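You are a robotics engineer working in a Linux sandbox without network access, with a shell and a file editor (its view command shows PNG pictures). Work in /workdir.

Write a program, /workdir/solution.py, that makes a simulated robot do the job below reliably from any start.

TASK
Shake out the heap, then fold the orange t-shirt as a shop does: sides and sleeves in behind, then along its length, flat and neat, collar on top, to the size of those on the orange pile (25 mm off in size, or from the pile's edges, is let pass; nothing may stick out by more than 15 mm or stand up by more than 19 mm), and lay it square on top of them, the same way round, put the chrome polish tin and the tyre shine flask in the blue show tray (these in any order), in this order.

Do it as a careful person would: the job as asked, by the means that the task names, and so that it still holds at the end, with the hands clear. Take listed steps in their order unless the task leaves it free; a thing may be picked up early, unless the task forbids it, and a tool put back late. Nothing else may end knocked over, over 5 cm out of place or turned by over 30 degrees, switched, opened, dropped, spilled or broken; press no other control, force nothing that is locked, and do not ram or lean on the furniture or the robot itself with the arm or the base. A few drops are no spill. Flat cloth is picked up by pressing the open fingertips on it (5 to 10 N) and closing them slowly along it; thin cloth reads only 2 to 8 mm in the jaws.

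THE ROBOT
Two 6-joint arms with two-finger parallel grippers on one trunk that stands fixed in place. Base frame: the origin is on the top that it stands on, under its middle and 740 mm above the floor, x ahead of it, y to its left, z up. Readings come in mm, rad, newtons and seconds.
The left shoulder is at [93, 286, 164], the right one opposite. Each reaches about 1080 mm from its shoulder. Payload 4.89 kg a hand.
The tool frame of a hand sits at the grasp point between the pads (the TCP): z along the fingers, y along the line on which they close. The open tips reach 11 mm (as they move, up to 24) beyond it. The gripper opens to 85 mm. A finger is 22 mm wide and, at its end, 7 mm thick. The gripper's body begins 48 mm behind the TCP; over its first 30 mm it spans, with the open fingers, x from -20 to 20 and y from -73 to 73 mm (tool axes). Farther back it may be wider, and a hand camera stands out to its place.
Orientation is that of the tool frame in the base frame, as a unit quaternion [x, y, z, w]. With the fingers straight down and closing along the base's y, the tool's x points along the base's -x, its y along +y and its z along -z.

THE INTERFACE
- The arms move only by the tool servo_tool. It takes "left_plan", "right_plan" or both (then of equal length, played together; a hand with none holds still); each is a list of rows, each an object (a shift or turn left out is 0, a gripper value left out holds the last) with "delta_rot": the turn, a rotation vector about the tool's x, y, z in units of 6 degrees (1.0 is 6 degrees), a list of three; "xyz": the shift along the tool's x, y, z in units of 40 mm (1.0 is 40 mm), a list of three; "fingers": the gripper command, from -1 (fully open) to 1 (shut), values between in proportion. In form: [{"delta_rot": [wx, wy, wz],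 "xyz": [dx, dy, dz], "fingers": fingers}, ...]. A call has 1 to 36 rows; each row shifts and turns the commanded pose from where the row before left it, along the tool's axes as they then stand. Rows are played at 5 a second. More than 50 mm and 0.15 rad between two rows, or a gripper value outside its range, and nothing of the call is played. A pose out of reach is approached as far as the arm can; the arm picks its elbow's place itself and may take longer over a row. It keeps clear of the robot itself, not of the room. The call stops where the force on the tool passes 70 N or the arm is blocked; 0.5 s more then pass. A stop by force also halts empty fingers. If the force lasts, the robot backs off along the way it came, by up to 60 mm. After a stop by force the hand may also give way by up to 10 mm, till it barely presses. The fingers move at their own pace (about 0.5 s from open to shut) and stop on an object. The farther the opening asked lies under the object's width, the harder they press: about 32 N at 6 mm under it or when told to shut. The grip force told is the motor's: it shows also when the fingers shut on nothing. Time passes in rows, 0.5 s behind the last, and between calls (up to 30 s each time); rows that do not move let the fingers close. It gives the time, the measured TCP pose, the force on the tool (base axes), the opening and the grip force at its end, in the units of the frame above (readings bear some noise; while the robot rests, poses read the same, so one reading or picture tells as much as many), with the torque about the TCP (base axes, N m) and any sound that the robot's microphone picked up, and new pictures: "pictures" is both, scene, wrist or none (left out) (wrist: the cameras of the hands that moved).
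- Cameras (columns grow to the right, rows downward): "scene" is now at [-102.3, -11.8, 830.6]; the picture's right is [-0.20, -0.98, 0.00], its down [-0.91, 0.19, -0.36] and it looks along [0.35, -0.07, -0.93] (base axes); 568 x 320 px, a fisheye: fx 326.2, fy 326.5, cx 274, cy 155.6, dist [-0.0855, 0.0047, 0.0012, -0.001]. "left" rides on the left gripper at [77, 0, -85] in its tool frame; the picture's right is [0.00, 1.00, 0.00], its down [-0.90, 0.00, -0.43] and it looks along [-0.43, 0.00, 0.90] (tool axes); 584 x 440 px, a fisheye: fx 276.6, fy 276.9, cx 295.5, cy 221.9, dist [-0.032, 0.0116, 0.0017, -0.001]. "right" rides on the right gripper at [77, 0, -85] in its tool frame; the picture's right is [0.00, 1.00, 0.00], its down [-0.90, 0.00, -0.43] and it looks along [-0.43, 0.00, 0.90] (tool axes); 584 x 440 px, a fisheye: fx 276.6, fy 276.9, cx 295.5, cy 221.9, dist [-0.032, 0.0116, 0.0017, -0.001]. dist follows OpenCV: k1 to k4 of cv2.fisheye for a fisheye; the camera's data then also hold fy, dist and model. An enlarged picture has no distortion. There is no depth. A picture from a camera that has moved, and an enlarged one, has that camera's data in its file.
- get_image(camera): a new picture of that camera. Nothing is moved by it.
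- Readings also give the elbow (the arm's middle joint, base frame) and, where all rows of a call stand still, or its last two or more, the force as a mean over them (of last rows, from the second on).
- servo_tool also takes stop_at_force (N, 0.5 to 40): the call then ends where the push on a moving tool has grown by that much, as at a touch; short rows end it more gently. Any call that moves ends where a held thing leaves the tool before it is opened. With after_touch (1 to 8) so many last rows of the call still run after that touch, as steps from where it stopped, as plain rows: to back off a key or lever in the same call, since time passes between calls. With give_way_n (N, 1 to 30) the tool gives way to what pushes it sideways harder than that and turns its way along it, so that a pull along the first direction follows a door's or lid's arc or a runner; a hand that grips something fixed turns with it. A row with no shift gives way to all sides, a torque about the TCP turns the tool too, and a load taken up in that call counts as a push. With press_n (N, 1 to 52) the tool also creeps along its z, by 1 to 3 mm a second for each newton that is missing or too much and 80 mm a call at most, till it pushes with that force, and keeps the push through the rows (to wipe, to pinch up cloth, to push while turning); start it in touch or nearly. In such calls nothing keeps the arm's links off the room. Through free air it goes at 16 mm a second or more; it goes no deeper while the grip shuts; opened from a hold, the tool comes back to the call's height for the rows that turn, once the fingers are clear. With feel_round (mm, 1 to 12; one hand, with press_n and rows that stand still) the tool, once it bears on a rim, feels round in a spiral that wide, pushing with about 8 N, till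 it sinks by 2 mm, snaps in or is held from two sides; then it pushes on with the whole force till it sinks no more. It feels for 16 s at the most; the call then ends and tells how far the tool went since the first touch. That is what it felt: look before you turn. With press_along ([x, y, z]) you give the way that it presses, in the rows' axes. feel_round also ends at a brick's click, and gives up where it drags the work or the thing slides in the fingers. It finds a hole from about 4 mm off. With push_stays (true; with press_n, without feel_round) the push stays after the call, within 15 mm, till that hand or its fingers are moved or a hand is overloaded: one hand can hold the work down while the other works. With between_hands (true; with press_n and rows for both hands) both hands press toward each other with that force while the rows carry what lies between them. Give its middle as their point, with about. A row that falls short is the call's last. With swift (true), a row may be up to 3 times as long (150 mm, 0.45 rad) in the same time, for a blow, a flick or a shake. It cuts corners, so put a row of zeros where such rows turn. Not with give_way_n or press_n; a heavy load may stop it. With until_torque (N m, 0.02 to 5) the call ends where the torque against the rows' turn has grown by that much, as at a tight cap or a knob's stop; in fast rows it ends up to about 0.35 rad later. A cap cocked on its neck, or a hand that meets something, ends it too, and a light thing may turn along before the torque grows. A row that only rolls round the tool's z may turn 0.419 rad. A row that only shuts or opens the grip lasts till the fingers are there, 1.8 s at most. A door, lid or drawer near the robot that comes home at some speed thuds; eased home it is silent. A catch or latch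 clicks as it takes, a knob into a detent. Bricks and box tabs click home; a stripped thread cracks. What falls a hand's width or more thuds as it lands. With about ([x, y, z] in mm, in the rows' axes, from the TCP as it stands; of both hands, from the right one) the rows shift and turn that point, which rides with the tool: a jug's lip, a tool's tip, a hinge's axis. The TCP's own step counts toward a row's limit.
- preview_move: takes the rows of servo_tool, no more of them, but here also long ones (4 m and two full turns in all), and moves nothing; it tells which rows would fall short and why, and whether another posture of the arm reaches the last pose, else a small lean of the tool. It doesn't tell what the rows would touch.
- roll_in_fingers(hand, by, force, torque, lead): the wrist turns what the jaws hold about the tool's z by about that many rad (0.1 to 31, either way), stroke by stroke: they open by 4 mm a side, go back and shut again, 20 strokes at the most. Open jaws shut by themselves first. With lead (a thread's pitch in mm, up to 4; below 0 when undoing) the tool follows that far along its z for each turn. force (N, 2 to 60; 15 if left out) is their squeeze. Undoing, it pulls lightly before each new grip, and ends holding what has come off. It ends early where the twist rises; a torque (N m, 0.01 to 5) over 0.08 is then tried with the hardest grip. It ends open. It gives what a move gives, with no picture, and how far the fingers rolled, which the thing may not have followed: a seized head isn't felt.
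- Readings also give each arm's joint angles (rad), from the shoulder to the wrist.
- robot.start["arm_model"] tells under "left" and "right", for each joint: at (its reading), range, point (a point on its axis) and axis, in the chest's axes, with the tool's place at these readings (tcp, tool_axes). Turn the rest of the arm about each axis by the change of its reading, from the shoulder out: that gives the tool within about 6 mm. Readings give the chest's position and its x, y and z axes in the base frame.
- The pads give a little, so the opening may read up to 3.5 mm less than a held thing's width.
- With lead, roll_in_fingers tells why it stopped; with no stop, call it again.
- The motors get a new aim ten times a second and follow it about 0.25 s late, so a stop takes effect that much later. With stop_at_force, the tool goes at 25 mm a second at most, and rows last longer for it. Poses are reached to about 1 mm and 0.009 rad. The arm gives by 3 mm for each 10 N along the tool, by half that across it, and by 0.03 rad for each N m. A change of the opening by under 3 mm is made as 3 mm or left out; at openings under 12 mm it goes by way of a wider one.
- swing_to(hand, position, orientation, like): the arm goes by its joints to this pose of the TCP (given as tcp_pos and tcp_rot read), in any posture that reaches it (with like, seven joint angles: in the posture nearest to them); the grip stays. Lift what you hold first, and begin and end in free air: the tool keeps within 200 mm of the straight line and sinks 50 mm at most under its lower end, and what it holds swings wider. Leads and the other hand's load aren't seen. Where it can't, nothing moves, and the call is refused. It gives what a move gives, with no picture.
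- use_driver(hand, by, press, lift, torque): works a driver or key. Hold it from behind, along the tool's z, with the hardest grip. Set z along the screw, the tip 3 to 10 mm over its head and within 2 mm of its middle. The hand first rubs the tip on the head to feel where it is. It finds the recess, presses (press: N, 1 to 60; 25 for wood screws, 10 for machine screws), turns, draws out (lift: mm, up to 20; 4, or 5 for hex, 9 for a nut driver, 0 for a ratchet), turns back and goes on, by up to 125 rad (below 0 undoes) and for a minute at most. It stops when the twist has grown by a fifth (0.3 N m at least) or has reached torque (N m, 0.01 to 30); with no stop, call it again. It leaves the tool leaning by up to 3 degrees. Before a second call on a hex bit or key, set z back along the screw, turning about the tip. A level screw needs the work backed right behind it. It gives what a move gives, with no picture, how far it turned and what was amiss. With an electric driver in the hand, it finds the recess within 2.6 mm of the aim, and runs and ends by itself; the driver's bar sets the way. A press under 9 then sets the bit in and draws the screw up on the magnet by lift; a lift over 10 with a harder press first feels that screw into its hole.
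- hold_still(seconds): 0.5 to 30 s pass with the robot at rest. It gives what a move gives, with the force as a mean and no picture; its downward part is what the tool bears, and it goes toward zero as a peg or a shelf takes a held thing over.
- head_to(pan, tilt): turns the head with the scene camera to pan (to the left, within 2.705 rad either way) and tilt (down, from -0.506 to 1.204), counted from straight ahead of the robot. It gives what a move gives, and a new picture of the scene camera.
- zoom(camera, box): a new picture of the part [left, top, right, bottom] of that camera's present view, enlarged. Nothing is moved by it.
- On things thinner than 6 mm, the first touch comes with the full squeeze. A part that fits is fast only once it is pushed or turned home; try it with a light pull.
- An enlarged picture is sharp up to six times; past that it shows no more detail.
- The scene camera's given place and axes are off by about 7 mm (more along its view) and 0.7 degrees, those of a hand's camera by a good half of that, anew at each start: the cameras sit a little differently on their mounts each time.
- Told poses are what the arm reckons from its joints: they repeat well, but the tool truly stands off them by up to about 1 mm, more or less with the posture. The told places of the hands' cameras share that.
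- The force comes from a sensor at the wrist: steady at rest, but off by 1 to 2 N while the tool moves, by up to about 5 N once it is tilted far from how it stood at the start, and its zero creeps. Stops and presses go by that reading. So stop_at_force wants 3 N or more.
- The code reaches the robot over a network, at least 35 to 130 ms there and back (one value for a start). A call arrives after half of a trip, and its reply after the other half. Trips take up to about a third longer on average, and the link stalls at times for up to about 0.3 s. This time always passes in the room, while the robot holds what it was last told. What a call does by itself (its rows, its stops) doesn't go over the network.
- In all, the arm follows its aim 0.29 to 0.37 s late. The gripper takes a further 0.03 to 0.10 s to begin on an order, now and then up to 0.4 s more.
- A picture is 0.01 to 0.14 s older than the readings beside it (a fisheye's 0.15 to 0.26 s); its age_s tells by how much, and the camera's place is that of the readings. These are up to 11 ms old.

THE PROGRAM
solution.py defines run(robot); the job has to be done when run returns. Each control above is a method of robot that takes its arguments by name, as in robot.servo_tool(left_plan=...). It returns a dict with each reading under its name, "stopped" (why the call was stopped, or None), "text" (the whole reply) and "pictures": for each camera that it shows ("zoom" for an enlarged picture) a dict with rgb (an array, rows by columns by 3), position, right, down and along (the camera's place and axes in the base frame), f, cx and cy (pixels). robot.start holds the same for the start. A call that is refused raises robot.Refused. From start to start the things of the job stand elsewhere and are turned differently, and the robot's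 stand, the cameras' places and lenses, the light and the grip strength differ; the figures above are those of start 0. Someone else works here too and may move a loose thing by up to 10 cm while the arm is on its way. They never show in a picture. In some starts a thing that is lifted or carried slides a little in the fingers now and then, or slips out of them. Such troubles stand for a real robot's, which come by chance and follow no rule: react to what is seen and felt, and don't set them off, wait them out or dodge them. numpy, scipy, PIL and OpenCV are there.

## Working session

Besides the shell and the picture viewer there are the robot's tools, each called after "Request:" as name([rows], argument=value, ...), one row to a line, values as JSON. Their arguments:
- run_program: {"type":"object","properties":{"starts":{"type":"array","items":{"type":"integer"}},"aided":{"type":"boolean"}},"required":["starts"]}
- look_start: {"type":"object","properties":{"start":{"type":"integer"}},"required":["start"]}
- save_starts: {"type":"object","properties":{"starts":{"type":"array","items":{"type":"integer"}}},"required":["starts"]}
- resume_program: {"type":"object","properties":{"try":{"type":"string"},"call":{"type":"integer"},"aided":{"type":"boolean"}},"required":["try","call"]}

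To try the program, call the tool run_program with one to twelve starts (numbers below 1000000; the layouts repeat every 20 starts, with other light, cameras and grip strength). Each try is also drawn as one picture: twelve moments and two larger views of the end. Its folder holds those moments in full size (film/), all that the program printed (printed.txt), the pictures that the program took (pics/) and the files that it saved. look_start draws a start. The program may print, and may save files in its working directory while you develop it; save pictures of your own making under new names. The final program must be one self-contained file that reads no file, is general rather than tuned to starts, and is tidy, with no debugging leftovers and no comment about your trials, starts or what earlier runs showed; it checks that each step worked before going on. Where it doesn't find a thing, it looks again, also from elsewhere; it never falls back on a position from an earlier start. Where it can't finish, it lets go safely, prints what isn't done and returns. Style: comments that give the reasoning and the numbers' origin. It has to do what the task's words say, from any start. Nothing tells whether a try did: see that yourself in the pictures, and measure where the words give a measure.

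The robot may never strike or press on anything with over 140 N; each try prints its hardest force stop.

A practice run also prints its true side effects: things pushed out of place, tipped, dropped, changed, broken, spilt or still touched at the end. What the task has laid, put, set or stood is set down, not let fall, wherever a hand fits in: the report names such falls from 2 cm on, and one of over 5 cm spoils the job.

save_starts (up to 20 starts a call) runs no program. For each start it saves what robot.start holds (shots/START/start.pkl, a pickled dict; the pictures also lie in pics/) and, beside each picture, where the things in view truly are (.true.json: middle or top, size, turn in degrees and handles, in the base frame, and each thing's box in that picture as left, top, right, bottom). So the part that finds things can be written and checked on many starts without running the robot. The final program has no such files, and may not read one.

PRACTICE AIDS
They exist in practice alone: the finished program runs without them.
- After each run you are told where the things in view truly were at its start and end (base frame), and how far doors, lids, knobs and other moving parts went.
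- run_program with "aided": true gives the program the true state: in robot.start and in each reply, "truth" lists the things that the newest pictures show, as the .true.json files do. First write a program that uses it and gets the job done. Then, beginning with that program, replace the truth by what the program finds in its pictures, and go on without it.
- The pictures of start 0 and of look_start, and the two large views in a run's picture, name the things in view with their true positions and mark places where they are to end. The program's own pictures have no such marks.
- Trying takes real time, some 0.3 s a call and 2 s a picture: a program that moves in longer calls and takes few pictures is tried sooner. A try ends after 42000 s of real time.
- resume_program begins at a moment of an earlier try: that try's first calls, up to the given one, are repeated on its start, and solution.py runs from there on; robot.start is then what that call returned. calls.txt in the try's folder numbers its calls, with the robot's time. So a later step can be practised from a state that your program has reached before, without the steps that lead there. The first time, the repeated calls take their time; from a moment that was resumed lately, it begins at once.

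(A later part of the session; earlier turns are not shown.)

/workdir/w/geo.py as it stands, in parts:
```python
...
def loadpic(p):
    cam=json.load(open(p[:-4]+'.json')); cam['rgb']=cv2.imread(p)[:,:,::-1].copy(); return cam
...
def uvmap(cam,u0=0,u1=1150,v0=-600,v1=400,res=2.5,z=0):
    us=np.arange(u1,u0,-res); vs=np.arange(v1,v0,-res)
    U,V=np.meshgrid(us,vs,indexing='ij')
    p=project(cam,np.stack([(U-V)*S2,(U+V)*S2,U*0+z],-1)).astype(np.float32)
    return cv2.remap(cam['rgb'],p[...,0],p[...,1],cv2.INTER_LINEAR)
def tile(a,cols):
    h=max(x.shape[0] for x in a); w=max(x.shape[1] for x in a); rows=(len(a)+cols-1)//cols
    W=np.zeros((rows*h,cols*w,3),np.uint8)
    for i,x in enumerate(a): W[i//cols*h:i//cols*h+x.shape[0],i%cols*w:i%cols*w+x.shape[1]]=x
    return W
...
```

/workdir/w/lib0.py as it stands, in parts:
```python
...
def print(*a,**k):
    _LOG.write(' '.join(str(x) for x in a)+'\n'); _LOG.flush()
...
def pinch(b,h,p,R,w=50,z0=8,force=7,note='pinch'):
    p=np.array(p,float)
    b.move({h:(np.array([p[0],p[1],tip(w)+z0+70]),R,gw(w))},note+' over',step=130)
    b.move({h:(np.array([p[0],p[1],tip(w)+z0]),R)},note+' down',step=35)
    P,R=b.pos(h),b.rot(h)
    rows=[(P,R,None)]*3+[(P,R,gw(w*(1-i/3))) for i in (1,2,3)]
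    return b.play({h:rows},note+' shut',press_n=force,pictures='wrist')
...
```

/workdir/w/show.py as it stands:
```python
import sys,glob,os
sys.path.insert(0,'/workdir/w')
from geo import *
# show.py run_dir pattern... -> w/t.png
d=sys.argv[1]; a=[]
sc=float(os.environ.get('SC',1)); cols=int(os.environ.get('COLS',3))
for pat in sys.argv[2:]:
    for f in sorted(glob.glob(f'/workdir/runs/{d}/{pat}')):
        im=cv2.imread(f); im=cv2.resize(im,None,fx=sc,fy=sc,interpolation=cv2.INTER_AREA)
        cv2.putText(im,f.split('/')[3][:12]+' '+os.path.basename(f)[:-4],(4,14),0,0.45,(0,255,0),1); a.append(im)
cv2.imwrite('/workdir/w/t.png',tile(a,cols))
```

View /workdir/w/t.png

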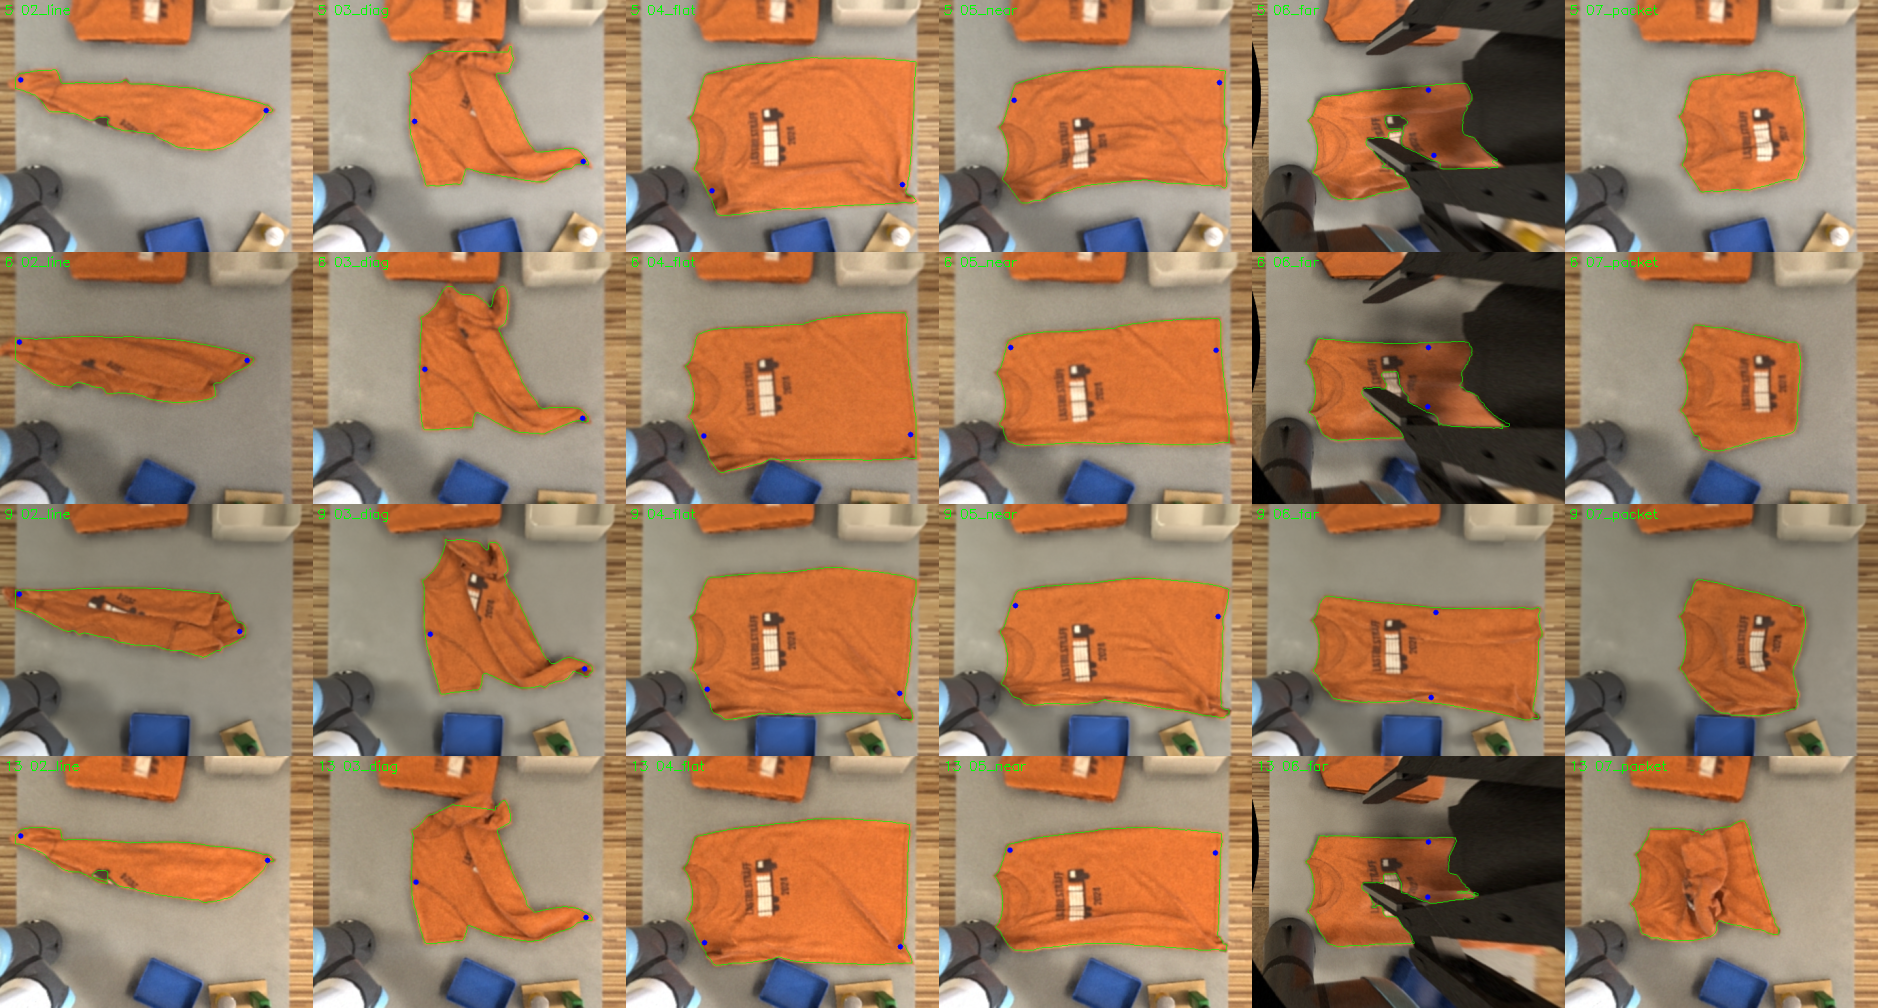

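View /workdir/runs/007_start6/film.png

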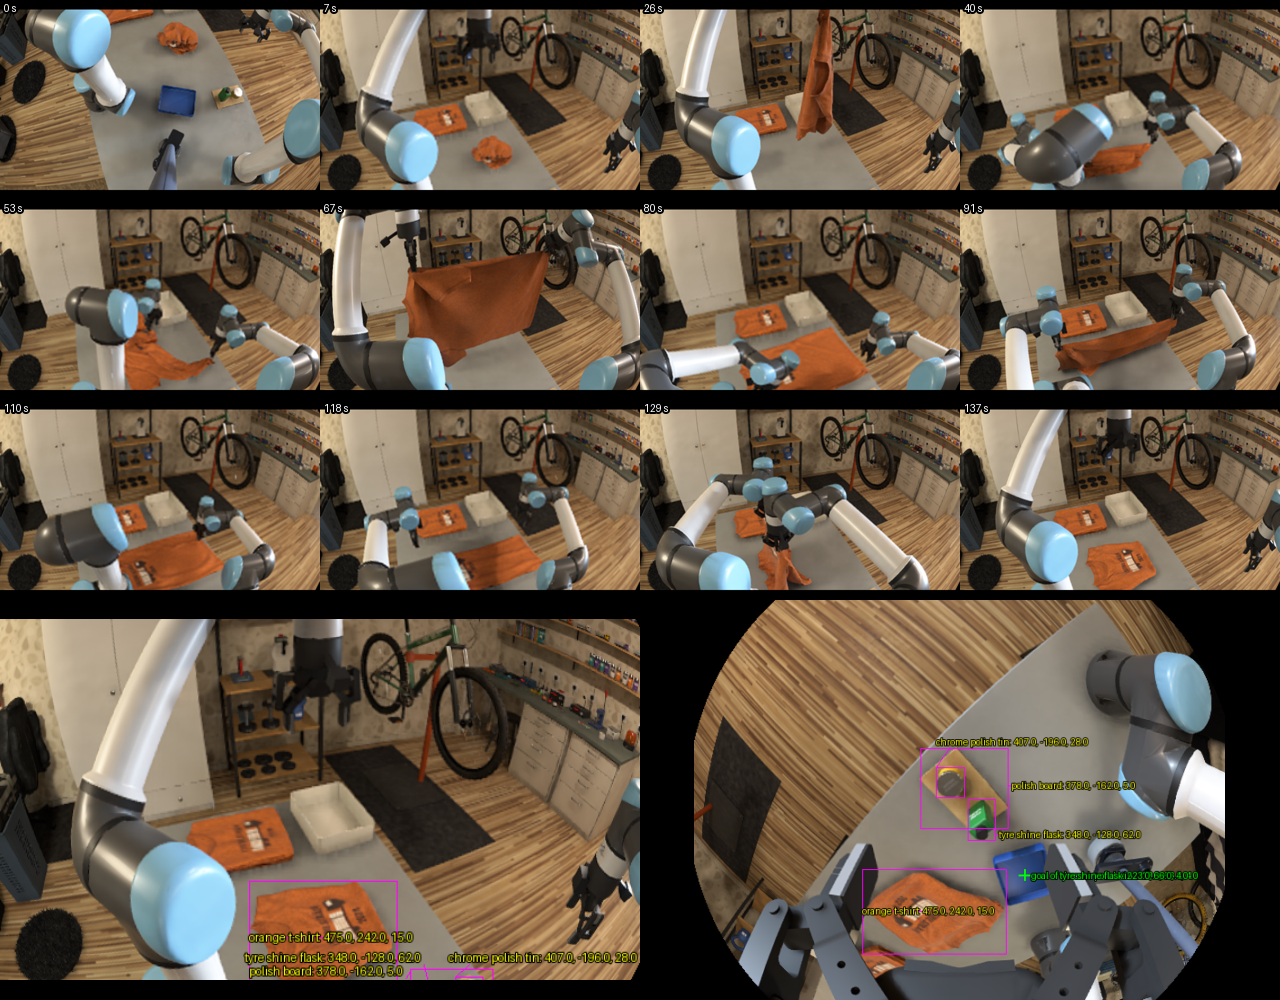

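```bash
cd /workdir; ls runs/007_start6/pics runs/007_start6/film | tr '\n' ' '; for s in 1 5 6 9 13; do echo; echo start $s; grep -v '^      T' runs/007_start$s/log.txt | grep -E 'shut|down|!|line [0-9]|side [01]' | cut -c1-150; done
```

```text
runs/007_start6/film: 00_0s.png 01_7s.png 02_26s.png 03_40s.png 04_53s.png 05_67s.png 06_80s.png 07_91s.png 08_110s.png 09_118s.png 10_129s.png 11_137s.png  runs/007_start6/pics: 000_left.json 000_left.png 000_right.json 000_right.png 000_scene.json 000_scene.png 001_scene.json 001_scene.png 002_left.json 002_left.png 003_left.json 003_left.png 003_right.json 003_right.png 006_left.json 006_left.png 007_zoom.json 007_zoom.png 008_left.json 008_left.png 013_scene.json 013_scene.png 017_left.json 017_left.png 017_right.json 017_right.png 019_left.json 019_left.png 020_zoom.json 020_zoom.png 021_left.json 021_left.png 021_right.json 021_right.png 025_scene.json 025_scene.png 029_left.json 029_left.png 029_right.json 029_right.png 031_left.json 031_left.png 032_zoom.json 032_zoom.png 033_left.json 033_left.png 033_right.json 033_right.png 037_scene.json 037_scene.png 038_zoom.json 038_zoom.png 042_left.json 042_left.png 042_right.json 042_right.png 044_left.json 044_left.png 045_zoom.json 045_zoom.png 046_left.json 046_left.png 046_right.json 046_right.png 051_left.json 051_left.png 051_right.json 051_right.png 051_scene.json 051_scene.png 052_left.json 052_left.png 052_right.json 052_right.png 054_left.json 054_left.png 054_right.json 054_right.png 057_left.json 057_left.png 058_zoom.json 058_zoom.png 059_left.json 059_left.png 059_right.json 059_right.png 063_left.json 063_left.png 063_right.json 063_right.png 063_scene.json 063_scene.png 064_left.json 064_left.png 064_right.json 064_right.png 066_left.json 066_left.png 066_right.json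 066_right.png 069_left.json 069_left.png 070_zoom.json 070_zoom.png 071_left.json 071_left.png 071_right.json 071_right.png 075_left.json 075_left.png 075_right.json 075_right.png 075_scene.json 075_scene.png 076_left.json 076_left.png 076_right.json 076_right.png 078_left.json 078_left.png 078_right.json 078_right.png 081_left.json 081_left.png 082_zoom.json 082_zoom.png 
start 1
  8 servo_tool pinch down     wall  15.2 t=10.9 L[461 216  32] w70.5 F[0.2, 0.1, 0.2] R[ 382 -296  401] w85.3 F[0.5, 0.7, 0.0] 
  9 servo_tool pinch shut     wall 367.7 t=19.6 L[461 215  26] w7.5 F[-2.3, 0.8, 9.3] R[ 382 -296  401] w85.3 F[0.4, 0.4, 0.3] 
line 746.805042607179
 19 servo_tool pinch down     wall  53.9 t=41.0 L[257 682  28] w60.3 F[-0.1, -0.1, -0.1] R[708  85  28] w60.3 F[-0.1, 0.0, 0.3] 
 20 servo_tool pinch shut     wall 175.8 t=45.1 L[257 681  25] w4.7 F[0.1, -0.2, 0.2] R[709  86  25] w3.9 F[0.9, 0.7, 7.3] 
side 0 515.5790497858103
 29 servo_tool pinch down     wall  13.6 t=63.1 L[327 426  30] w45.2 F[0.3, 0.0, 0.8] R[607  -7  29] w45.2 F[-0.1, 0.4, 0.3] 
 30 servo_tool pinch shut     wall 293.9 t=70.5 L[327 425  27] w6.5 F[-0.2, -0.2, 6.7] R[608  -7  25] w6.0 F[0.8, 0.8, 6.3] 
 40 servo_tool near down      wall  16.2 t=87.4 L[169 346  31] w40.0 F[0.0, 1.7, 0.9] R[580 -69  28] w40.0 F[0.3, 0.7, -0.1] 
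 41 servo_tool near shut      wall 301.6 t=94.7 L[167 349  27] w5.2 F[-0.3, 3.3, 8.6] R[580 -68  26] w3.9 F[-1.0, 0.4, 7.0] 
      ! left hand out of reach, approached as far as the arm can: row 8 (row 8: the arm would meet the robot's body; short by 8.0 mm and 0.035 rad)
      ! left hand out of reach, approached as far as the arm can: row 4 (row 4: the arm would meet the robot's body; short by 22.0 mm and 0.0 rad)
      ! right hand out of reach, approached as far as the arm can: row 7 (row 7: joint 3 at its end (1 is at the shoulder); short by 17.0 mm and 0.0 r
 50 servo_tool far down       wall  19.5 t=111.2 L[340 551  28] w40.3 F[0.2, 0.0, 0.1] R[790 125  29] w40.3 F[0.5, 0.3, -0.3] 
 51 servo_tool far shut       wall 307.1 t=119.1 L[340 551  26] w4.4 F[-0.7, -1.1, 7.5] R[791 124  27] w3.9 F[-1.6, -0.2, 6.5] 
      ! right hand out of reach, approached as far as the arm can: row 1 (row 1: joint 3 at its end (1 is at the shoulder); short by 37.0 mm and 0.0 r
 60 servo_tool len down       wall  17.2 t=132.7 L[565 341  33] w50.4 F[0.1, 0.8, 0.8] R[447 214  33] w50.4 F[0.2, 0.5, -0.1] 
 61 servo_tool len shut       wall 462.2 t=140.6 L[567 341  29] w6.5 F[0.3, 0.9, 7.3] R[448 214  26] w6.8 F[1.3, 1.0, 7.5] 

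start 5
  8 servo_tool pinch down     wall  18.7 t=10.4 L[464 219  32] w70.4 F[-0.9, -0.6, 0.2] R[ 382 -297  400] w85.1 F[-0.2, -0.3, 0.8] 
  9 servo_tool pinch shut     wall 388.1 t=18.7 L[465 218  27] w6.5 F[1.3, 0.1, 5.5] R[ 382 -297  400] w85.1 F[-0.4, -0.3, 0.6] 
line 727.1371219688307
 19 servo_tool pinch down     wall  24.5 t=39.4 L[257 682  29] w60.5 F[-0.1, 0.0, 0.1] R[705 108  28] w60.5 F[-0.2, -0.2, 0.3] 
 20 servo_tool pinch shut     wall 115.7 t=42.3 L[258 682  26] w5.6 F[-0.4, 0.3, 2.4] R[706 109  26] w4.9 F[-2.3, -0.7, 6.9] 
side 0 509.2858481503994
 29 servo_tool pinch down     wall  15.6 t=59.2 L[341 427  28] w55.3 F[0.2, -0.2, 0.3] R[608  -6  27] w55.3 F[-0.6, 0.1, 0.6] 
 30 servo_tool pinch shut     wall 149.2 t=63.7 L[342 427  27] w3.6 F[-0.6, 0.0, 7.2] R[608  -6  25] w4.0 F[-1.9, -0.9, 7.6] 
 40 servo_tool near down      wall  21.2 t=80.4 L[167 312  32] w30.4 F[1.0, 1.2, 0.6] R[572 -68  30] w30.1 F[-0.7, -0.6, 0.9] 
 41 servo_tool near shut      wall 311.3 t=87.7 L[165 315  28] w3.6 F[1.1, 1.0, 11.4] R[572 -68  27] w2.0 F[-0.5, -0.2, 9.5] 
      ! right hand out of reach, approached as far as the arm can: row 7 (row 7: joint 3 at its end (1 is at the shoulder); short by 12.0 mm and 0.017
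 50 servo_tool far down       wall  13.8 t=103.6 L[330 526  30] w30.4 F[0.0, 0.4, 0.2] R[792 137  32] w29.5 F[-1.8, 0.5, 1.4] 
 51 servo_tool far shut       wall 293.6 t=111.5 L[329 525  27] w2.0 F[-0.6, -0.7, 4.3] R[795 134  29] w2.9 F[-3.1, 1.0, 8.8] 
      ! right hand out of reach, approached as far as the arm can: row 1 (row 1: joint 3 at its end (1 is at the shoulder); short by 45.0 mm and 0.0 r
 60 servo_tool len down       wall  27.5 t=125.1 L[561 338  33] w50.4 F[-0.4, -0.5, 0.6] R[438 190  32] w50.4 F[-0.7, -0.5, 1.3] 
 61 servo_tool len shut       wall 190.3 t=128.2 L[562 338  26] w3.6 F[-0.5, 0.1, 9.7] R[438 190  30] w6.8 F[-1.1, 0.3, 8.5] 

start 6
  8 servo_tool pinch down     wall  15.4 t=11.1 L[696 259  32] w70.4 F[-0.7, -0.9, -0.3] R[ 381 -297  400] w85.2 F[0.5, 0.1, 0.1] 
  9 servo_tool pinch shut     wall 359.4 t=19.1 L[696 259  26] w6.4 F[0.3, 0.9, 6.3] R[ 381 -297  400] w85.2 F[0.5, -0.1, 0.1] 
line 671.8232771947706
 19 servo_tool pinch down     wall  14.6 t=40.8 L[234 663  28] w60.4 F[0.2, -0.5, -0.2] R[670 151  29] w60.4 F[0.0, -0.3, 0.2] 
 20 servo_tool pinch shut     wall 128.6 t=43.9 L[235 664  27] w7.2 F[-0.9, -3.2, 16.7] R[670 152  25] w3.6 F[1.1, 0.0, 7.0] 
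side 0 485.72111224539464
 29 servo_tool pinch down     wall  16.3 t=60.2 L[371 414  29] w45.2 F[-0.1, -0.2, -0.5] R[598 -14  29] w45.2 F[-0.1, -0.3, 0.6] 
 30 servo_tool pinch shut     wall 125.5 t=63.7 L[372 414  26] w3.6 F[0.0, -0.1, 8.6] R[599 -14  29] w2.8 F[0.7, 0.9, 6.3] 
 40 servo_tool near down      wall  15.6 t=81.5 L[165 343  31] w40.0 F[-0.2, -1.0, -1.1] R[594 -80  29] w40.4 F[-0.1, 0.1, 0.3] 
 41 servo_tool near shut      wall 320.7 t=88.8 L[163 346  27] w4.8 F[0.6, -1.4, 11.1] R[595 -80  26] w4.8 F[0.1, 0.5, 9.0] 
      ! left hand out of reach, approached as far as the arm can: row 8 (row 8: the arm would meet the robot's body; short by 15.0 mm and 0.07 rad)
 50 servo_tool far down       wall  18.7 t=102.3 L[332 543  28] w40.4 F[0.2, -0.4, 0.5] R[754 110  28] w40.4 F[-0.6, 0.1, 0.1] 
 51 servo_tool far shut       wall 299.6 t=109.6 L[333 544  27] w4.8 F[0.8, -0.3, 8.9] R[754 111  27] w4.4 F[0.3, 0.3, 8.7] 
      ! right hand out of reach, approached as far as the arm can: row 1 (row 1: joint 3 at its end (1 is at the shoulder); short by 38.0 mm and 0.0 r
 60 servo_tool len down       wall  25.0 t=123.2 L[550 324  32] w50.0 F[0.7, 0.6, 0.4] R[426 203  32] w50.0 F[-0.1, -0.2, 0.1] 
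 61 servo_tool len shut       wall 180.4 t=126.1 L[551 324  28] w3.6 F[0.1, 1.1, 9.4] R[426 204  26] w3.2 F[-1.6, -0.3, 10.7] 

start 9
  8 servo_tool pinch down     wall  23.6 t=9.4 L[696 261  32] w70.5 F[0.1, 0.1, 0.3] R[ 382 -297  399] w85.2 F[0.1, 0.0, 0.0] 
  9 servo_tool pinch shut     wall 365.9 t=17.8 L[697 261  28] w6.9 F[0.2, 1.4, 5.4] R[ 382 -297  399] w85.2 F[0.0, 0.0, 0.4] 
line 656.5815653828197
 19 servo_tool pinch down     wall  15.6 t=37.9 L[235 663  28] w60.0 F[0.4, -0.7, 0.9] R[615 128  28] w60.3 F[0.0, 0.0, 0.6] 
 20 servo_tool pinch shut     wall 201.3 t=42.3 L[235 664  28] w7.2 F[-0.1, -1.0, 6.7] R[616 129  26] w6.0 F[1.2, -0.2, 6.2] 
side 0 465.9843433245536
 29 servo_tool pinch down     wall  18.6 t=58.7 L[356 377  29] w55.2 F[0.2, 0.2, 0.5] R[604 -18  28] w55.2 F[0.1, -0.5, 0.9] 
 30 servo_tool pinch shut     wall 121.5 t=62.0 L[357 378  27] w3.6 F[0.0, -0.6, 3.4] R[605 -17  27] w6.0 F[0.5, 0.2, 7.1] 
 40 servo_tool near down      wall  20.1 t=80.6 L[168 334  28] w55.2 F[0.5, -0.5, -0.1] R[557 -73  26] w55.5 F[0.0, -0.5, 2.2] 
 41 servo_tool near shut      wall 373.9 t=87.9 L[167 335  28] w2.7 F[0.8, -1.4, 7.1] R[557 -72  30] w6.9 F[1.3, -0.1, 4.8] 
 50 servo_tool far down       wall  13.1 t=102.6 L[330 520  26] w55.2 F[0.5, -0.2, 0.8] R[728  76  26] w55.2 F[0.2, -0.1, 0.6] 
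 51 servo_tool far shut       wall 327.7 t=110.4 L[330 521  27] w3.6 F[0.4, -0.5, 3.4] R[729  77  27] w7.5 F[-0.8, -0.6, 5.7] 
 60 servo_tool len down       wall  18.0 t=126.8 L[539 283  32] w55.2 F[0.6, -0.2, 1.0] R[353 115  33] w55.2 F[0.0, -0.7, 0.0] 
 61 servo_tool len shut       wall 186.3 t=130.9 L[539 283  29] w3.3 F[-0.4, -1.3, 5.7] R[353 116  28] w2.7 F[-1.2, 0.0, 4.9] 

start 13
  8 servo_tool pinch down     wall  49.9 t=12.1 L[463 219  32] w70.4 F[0.2, 0.3, 0.4] R[ 382 -298  400] w85.1 F[0.6, 0.4, -0.1] 
  9 servo_tool pinch shut     wall 355.5 t=20.2 L[464 219  27] w6.4 F[0.7, 0.7, 5.8] R[ 382 -298  400] w85.1 F[0.9, 0.4, -0.3] 
line 728.3929479353485
 19 servo_tool pinch down     wall  16.3 t=41.7 L[259 681  29] w60.5 F[0.4, 0.2, 0.6] R[721 118  29] w60.5 F[0.4, 0.6, 0.5] 
 20 servo_tool pinch shut     wall 376.2 t=51.5 L[259 682  26] w6.0 F[0.0, -1.8, 6.7] R[721 119  26] w4.4 F[-1.0, -0.6, 5.6] 
side 0 510.94347798753836
 29 servo_tool pinch down     wall  15.1 t=70.1 L[334 414  30] w44.9 F[0.4, 0.4, 0.5] R[613 -14  30] w45.3 F[0.2, 0.1, 0.3] 
 30 servo_tool pinch shut     wall 554.9 t=81.9 L[334 414  26] w4.8 F[0.8, 0.7, 7.2] R[614 -13  25] w5.5 F[-0.8, -0.5, 7.2] 
      ! left hand out of reach, approached as far as the arm can: row 7 (row 7: the arm would meet the robot's body; short by 4.0 mm and 0.017 rad)
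 40 servo_tool near down      wall  16.9 t=99.2 L[158 338  26] w70.4 F[0.0, 0.5, 0.9] R[557 -76  22] w69.9 F[0.5, 0.4, 1.2] 
 41 servo_tool near shut      wall 346.5 t=107.0 L[159 339  28] w4.4 F[0.0, 2.2, 8.5] R[557 -75  27] w4.8 F[0.9, 0.6, 7.0] 
      ! left hand out of reach, approached as far as the arm can: row 8 (row 8: the arm would meet the robot's body; short by 15.0 mm and 0.07 rad)
 50 servo_tool far down       wall  34.8 t=123.2 L[334 546  23] w69.9 F[0.0, 0.6, 0.6] R[756 116  21] w70.4 F[-0.3, -0.1, 0.8] 
 51 servo_tool far shut       wall 358.8 t=131.4 L[334 547  26] w4.4 F[1.4, 0.1, 6.0] R[756 116  29] w5.3 F[0.6, 0.1, 6.6] 
      ! right hand out of reach, approached as far as the arm can: row 1 (row 1: joint 3 at its end (1 is at the shoulder); short by 59.0 mm and 0.0 r
 60 servo_tool len down       wall  11.2 t=146.2 L[570 344  28] w69.9 F[0.0, -0.3, 1.0] R[456 232  28] w70.4 F[0.3, 0.2, 0.2] 
 61 servo_tool len shut       wall 218.4 t=154.2 L[571 344  28] w6.9 F[0.0, 0.6, 7.0] R[456 233  27] w4.8 F[1.1, -0.7, 6.0] 
      ! right hand out of reach, approached as far as the arm can: row 5 (row 5: the arm would meet the other arm; short by 22.0 mm and 0.0 rad)
      ! right hand out of reach, approached as far as the arm can: row 2 (row 2: the arm would meet the other arm; short by 4.0 mm and 0.0 rad)
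      ! left hand out of reach, approached as far as the arm can: row 4 (row 4: the arm would meet the other arm; short by 10.0 mm and 0.0 rad)
```

```bash
cd /workdir; COLS=3 python3 w/show.py 007_start6 pics/038_zoom.png pics/045_zoom.png pics/058_zoom.png pics/082_zoom.png pics/052_right.png pics/076_left.png; python3 - <<'E'
import pickle,numpy as np
for s in (1,6):
    L=pickle.load(open(f'/workdir/runs/007_start{s}/log.pkl','rb'))
    for n,name,note,o in L:
        if name=='hold_still':
            for t in o['truth']:
                if t['name']=='orange t-shirt': print(s,n,{k:v for k,v in t.items() if k not in('own_corners','name','box','boxes')})
E
```

```text
1 4 {'centre': [590.0, 262.0, 44.0], 'corners': [[576.0, 376.0, 3.0], [441.0, 206.0, 7.0], [616.0, 134.0, 10.0], [688.0, 270.0, 61.0]], 'top_z': 144.0, 'lies_open': 0.12, 'neck': [645.0, 162.0, 5.0]}
1 15 {'centre': [442.0, 355.0, 16.0], 'corners': [[227.0, 689.0, 26.0], [649.0, 79.0, 4.0], [728.0, 90.0, 8.0], [239.0, 691.0, 23.0]], 'top_z': 48.0, 'lies_open': 0.31, 'neck': [356.0, 446.0, 2.0]}
1 25 {'centre': [497.0, 301.0, 13.0], 'corners': [[425.0, 555.0, 2.0], [219.0, 285.0, 8.0], [615.0, -28.0, 13.0], [655.0, 467.0, 10.0]], 'top_z': 60.0, 'lies_open': 0.4, 'neck': [501.0, 541.0, 24.0]}
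1 36 {'centre': [447.0, 263.0, 6.0], 'corners': [[380.0, 575.0, 8.0], [134.0, 302.0, 11.0], [550.0, -144.0, 12.0], [850.0, 167.0, 22.0]], 'top_z': 33.0, 'lies_open': 0.8, 'neck': [237.0, 476.0, 2.0]}
1 46 {'centre': [456.0, 275.0, 8.0], 'corners': [[373.0, 570.0, 8.0], [143.0, 363.0, 21.0], [576.0, -101.0, 21.0], [838.0, 153.0, 18.0]], 'top_z': 35.0, 'lies_open': 0.66, 'neck': [228.0, 474.0, 2.0]}
1 56 {'centre': [450.0, 271.0, 8.0], 'corners': [[345.0, 573.0, 20.0], [152.0, 368.0, 9.0], [591.0, -97.0, 5.0], [823.0, 138.0, 2.0]], 'top_z': 33.0, 'lies_open': 0.58, 'neck': [243.0, 492.0, 2.0]}
1 66 {'centre': [482.0, 246.0, 16.0], 'corners': [[253.0, 227.0, 9.0], [493.0, 72.0, 31.0], [699.0, 249.0, 29.0], [489.0, 471.0, 4.0]], 'top_z': 56.0, 'lies_open': 0.33, 'neck': [368.0, 396.0, 2.0]}
6 4 {'centre': [570.0, 218.0, 44.0], 'corners': [[544.0, 346.0, 10.0], [472.0, 210.0, 61.0], [583.0, 104.0, 3.0], [719.0, 275.0, 7.0]], 'top_z': 144.0, 'lies_open': 0.12, 'neck': [515.0, 318.0, 5.0]}
6 15 {'centre': [420.0, 400.0, 15.0], 'corners': [[162.0, 694.0, -1.0], [535.0, 147.0, 12.0], [694.0, 146.0, 2.0], [191.0, 705.0, -30.0]], 'top_z': 56.0, 'lies_open': 0.31, 'neck': [311.0, 450.0, 2.0]}
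6 25 {'centre': [520.0, 299.0, 15.0], 'corners': [[471.0, 546.0, 2.0], [244.0, 295.0, 10.0], [608.0, -42.0, 5.0], [708.0, 431.0, 19.0]], 'top_z': 76.0, 'lies_open': 0.36, 'neck': [550.0, 543.0, 4.0]}
6 36 {'centre': [445.0, 260.0, 5.0], 'corners': [[363.0, 578.0, 7.0], [119.0, 249.0, 3.0], [563.0, -143.0, 13.0], [850.0, 192.0, 2.0]], 'top_z': 32.0, 'lies_open': 0.77, 'neck': [234.0, 471.0, 2.0]}
6 46 {'centre': [450.0, 269.0, 6.0], 'corners': [[347.0, 570.0, 8.0], [140.0, 357.0, 24.0], [596.0, -111.0, 17.0], [840.0, 177.0, 2.0]], 'top_z': 32.0, 'lies_open': 0.66, 'neck': [216.0, 461.0, 2.0]}
6 56 {'centre': [442.0, 265.0, 6.0], 'corners': [[339.0, 579.0, 11.0], [157.0, 377.0, 15.0], [609.0, -99.0, 3.0], [788.0, 115.0, 20.0]], 'top_z': 25.0, 'lies_open': 0.55, 'neck': [234.0, 482.0, 2.0]}
6 66 {'centre': [475.0, 242.0, 15.0], 'corners': [[260.0, 207.0, 7.0], [484.0, 49.0, 24.0], [682.0, 225.0, 10.0], [503.0, 479.0, 9.0]], 'top_z': 44.0, 'lies_open': 0.31, 'neck': [361.0, 370.0, 2.0]}
```

View /workdir/w/t.png

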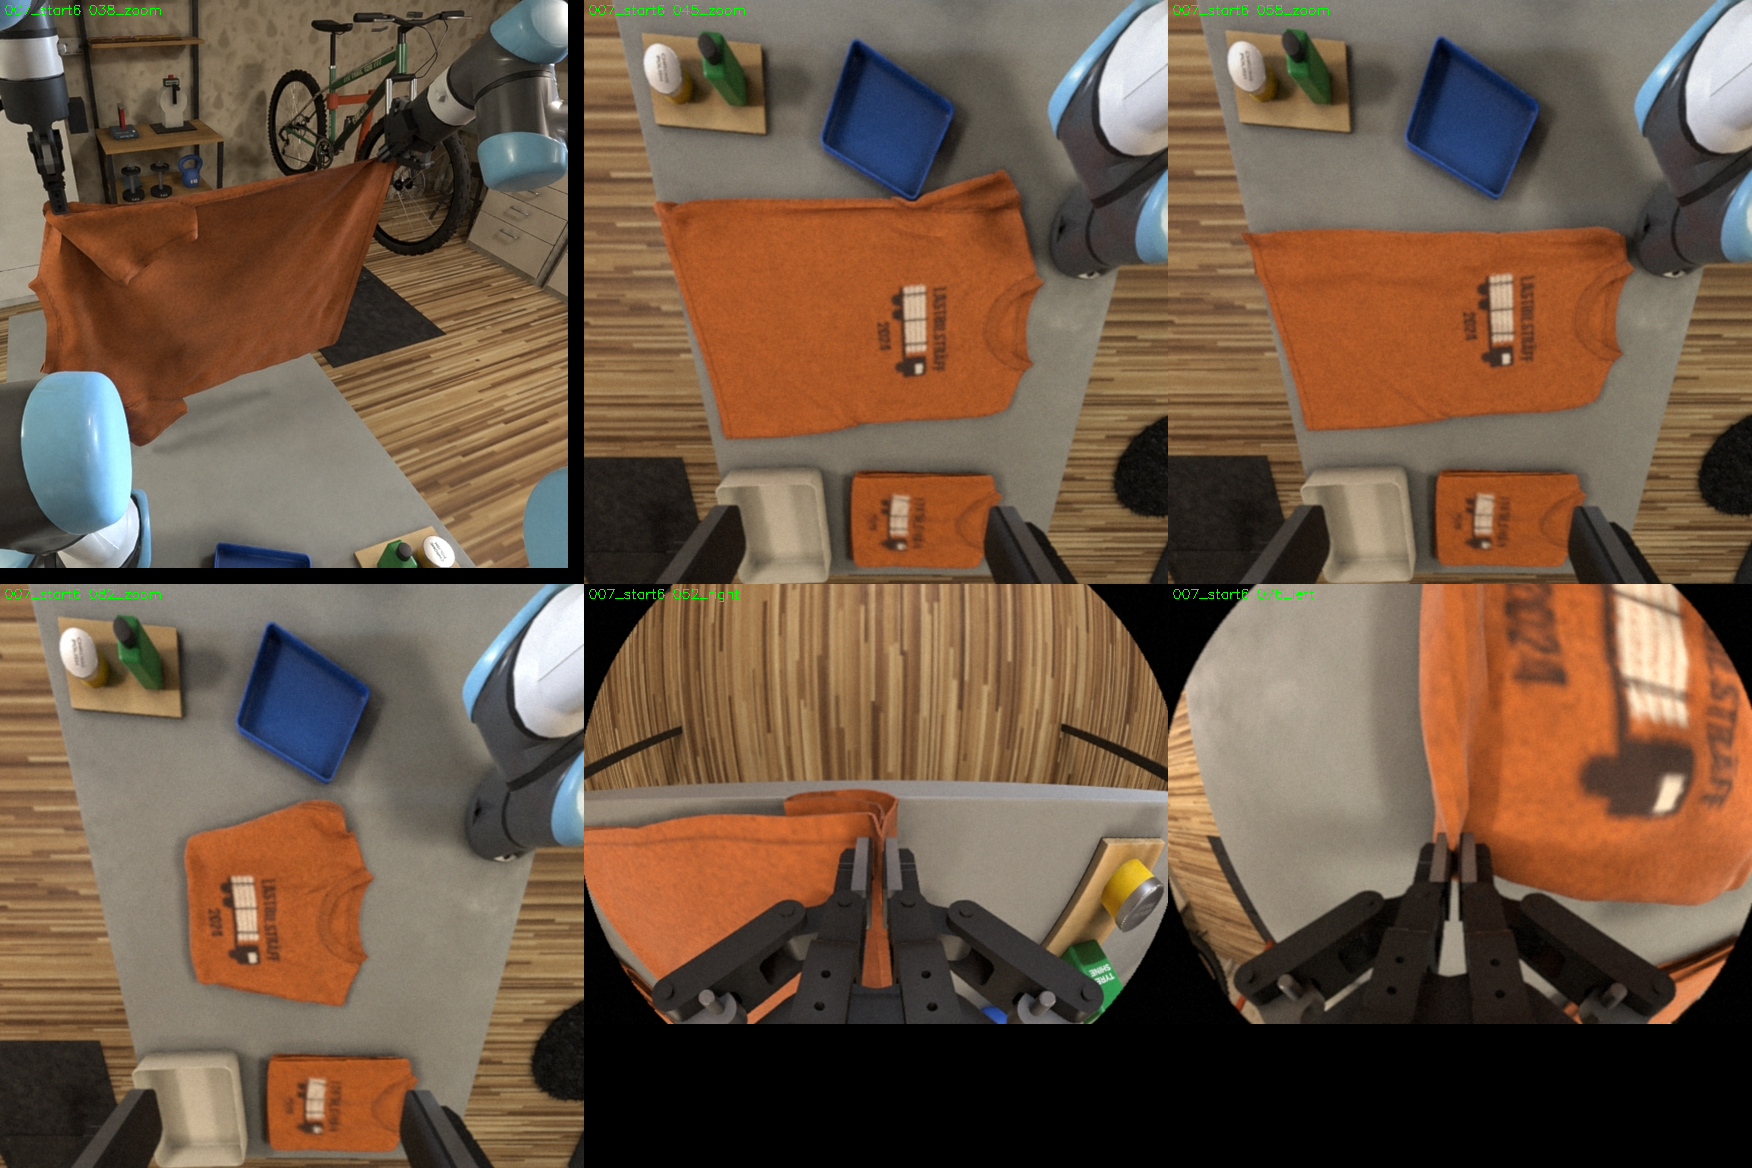

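```bash
cd /workdir
python3 - <<'E'
import sys,json,cv2,numpy as np
sys.path.insert(0,'/workdir/w')
from geo import *
print(open('/workdir/w/geo.py').read())
E
```

```text
import numpy as np, cv2, json, pickle
def project(cam, P):
    d=np.asarray(P,float)-np.asarray(cam['position'],float)
    x=d@np.asarray(cam['right']); y=d@np.asarray(cam['down']); z=d@np.asarray(cam['along'])
    fy=cam.get('fy',cam['f'])
    if cam.get('model')=='fisheye':
        r=np.hypot(x,y)+1e-9; th=np.arctan2(r,z); k=cam['dist']; t2=th*th
        td=th*(1+t2*(k[0]+t2*(k[1]+t2*(k[2]+t2*k[3]))))
        u=cam['f']*td*x/r+cam['cx']; v=fy*td*y/r+cam['cy']
        bad=th>1.35
    else:
        u=cam['f']*x/z+cam['cx']; v=fy*y/z+cam['cy']; bad=z<=0
    u=np.where(bad,-1e4,u)
    return np.stack([u,v],-1)
def topdown(cam,x0=-700,x1=1300,y0=-900,y1=1100,res=2.5,z=0):
    xs=np.arange(x1,x0,-res); ys=np.arange(y1,y0,-res)
    X,Y=np.meshgrid(xs,ys,indexing='ij')
    uv=project(cam,np.stack([X,Y,X*0+z],-1)).astype(np.float32)
    return cv2.remap(cam['rgb'],uv[...,0],uv[...,1],cv2.INTER_LINEAR)
def grid(im,x1=1300,y1=1100,res=2.5,step=200):
    h,w=im.shape[:2]
    for x in range(-2000,2000,step):
        r=int((x1-x)/res)
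        if 0<=r<h: cv2.line(im,(0,r),(w,r),(0,255,255),1); cv2.putText(im,str(x),(2,r-2),0,0.4,(0,255,255),1)
    for y in range(-2000,2000,step):
        c=int((y1-y)/res)
        if 0<=c<w: cv2.line(im,(c,0),(c,h),(0,255,255),1); cv2.putText(im,str(y),(c+2,12),0,0.4,(0,255,255),1)
    return im
def loadpic(p):
    cam=json.load(open(p[:-4]+'.json')); cam['rgb']=cv2.imread(p)[:,:,::-1].copy(); return cam
S2=np.sqrt(.5)
def uvmap(cam,u0=0,u1=1150,v0=-600,v1=400,res=2.5,z=0):
    us=np.arange(u1,u0,-res); vs=np.arange(v1,v0,-res)
    U,V=np.meshgrid(us,vs,indexing='ij')
    p=project(cam,np.stack([(U-V)*S2,(U+V)*S2,U*0+z],-1)).astype(np.float32)
    return cv2.remap(cam['rgb'],p[...,0],p[...,1],cv2.INTER_LINEAR)
def tile(a,cols):
    h=max(x.shape[0] for x in a); w=max(x.shape[1] for x in a); rows=(len(a)+cols-1)//cols
    W=np.zeros((rows*h,cols*w,3),np.uint8)
    for i,x in enumerate(a): W[i//cols*h:i//cols*h+x.shape[0],i%cols*w:i%cols*w+x.shape[1]]=x
    return W
def label(im,t):
    im=np.ascontiguousarray(im); cv2.putText(im,str(t),(30,30),0,0.6,(0,255,0),2); return im
```

```bash
cd /workdir; python3 - <<'E'
import sys,json,cv2,numpy as np
sys.path.insert(0,'/workdir/w')
from geo import *
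def g(im,u1,v1,res):
    im=np.ascontiguousarray(im[:,:,::-1]); h,w=im.shape[:2]
    for u in range(0,1200,100):
        r=int((u1-u)/res); cv2.line(im,(0,r),(w,r),(0,255,255),1); cv2.putText(im,str(u),(2,r-2),0,0.4,(0,255,255),1)
    for v in range(-600,400,100):
        c=int((v1-v)/res); cv2.line(im,(c,0),(c,h),(0,255,255),1); cv2.putText(im,str(v),(c+2,12),0,0.4,(0,255,255),1)
    return im
a=[g(uvmap(loadpic('runs/007_start6/pics/045_zoom.png'),220,800,-530,260,0.9,3),800,260,0.9),
g(uvmap(loadpic('runs/007_start6/pics/058_zoom.png'),220,800,-530,260,0.9,3),800,260,0.9),
g(uvmap(loadpic('runs/007_start6/pics/002_left.png'),700,1150,-330,300,0.9,39),1150,300,0.9),
g(uvmap(loadpic('runs/007_start6/pics/082_zoom.png'),220,800,-530,260,0.9,12),800,260,0.9)]
cv2.imwrite('w/t.png',tile(a,2))
E
```

```text
(no output)
```

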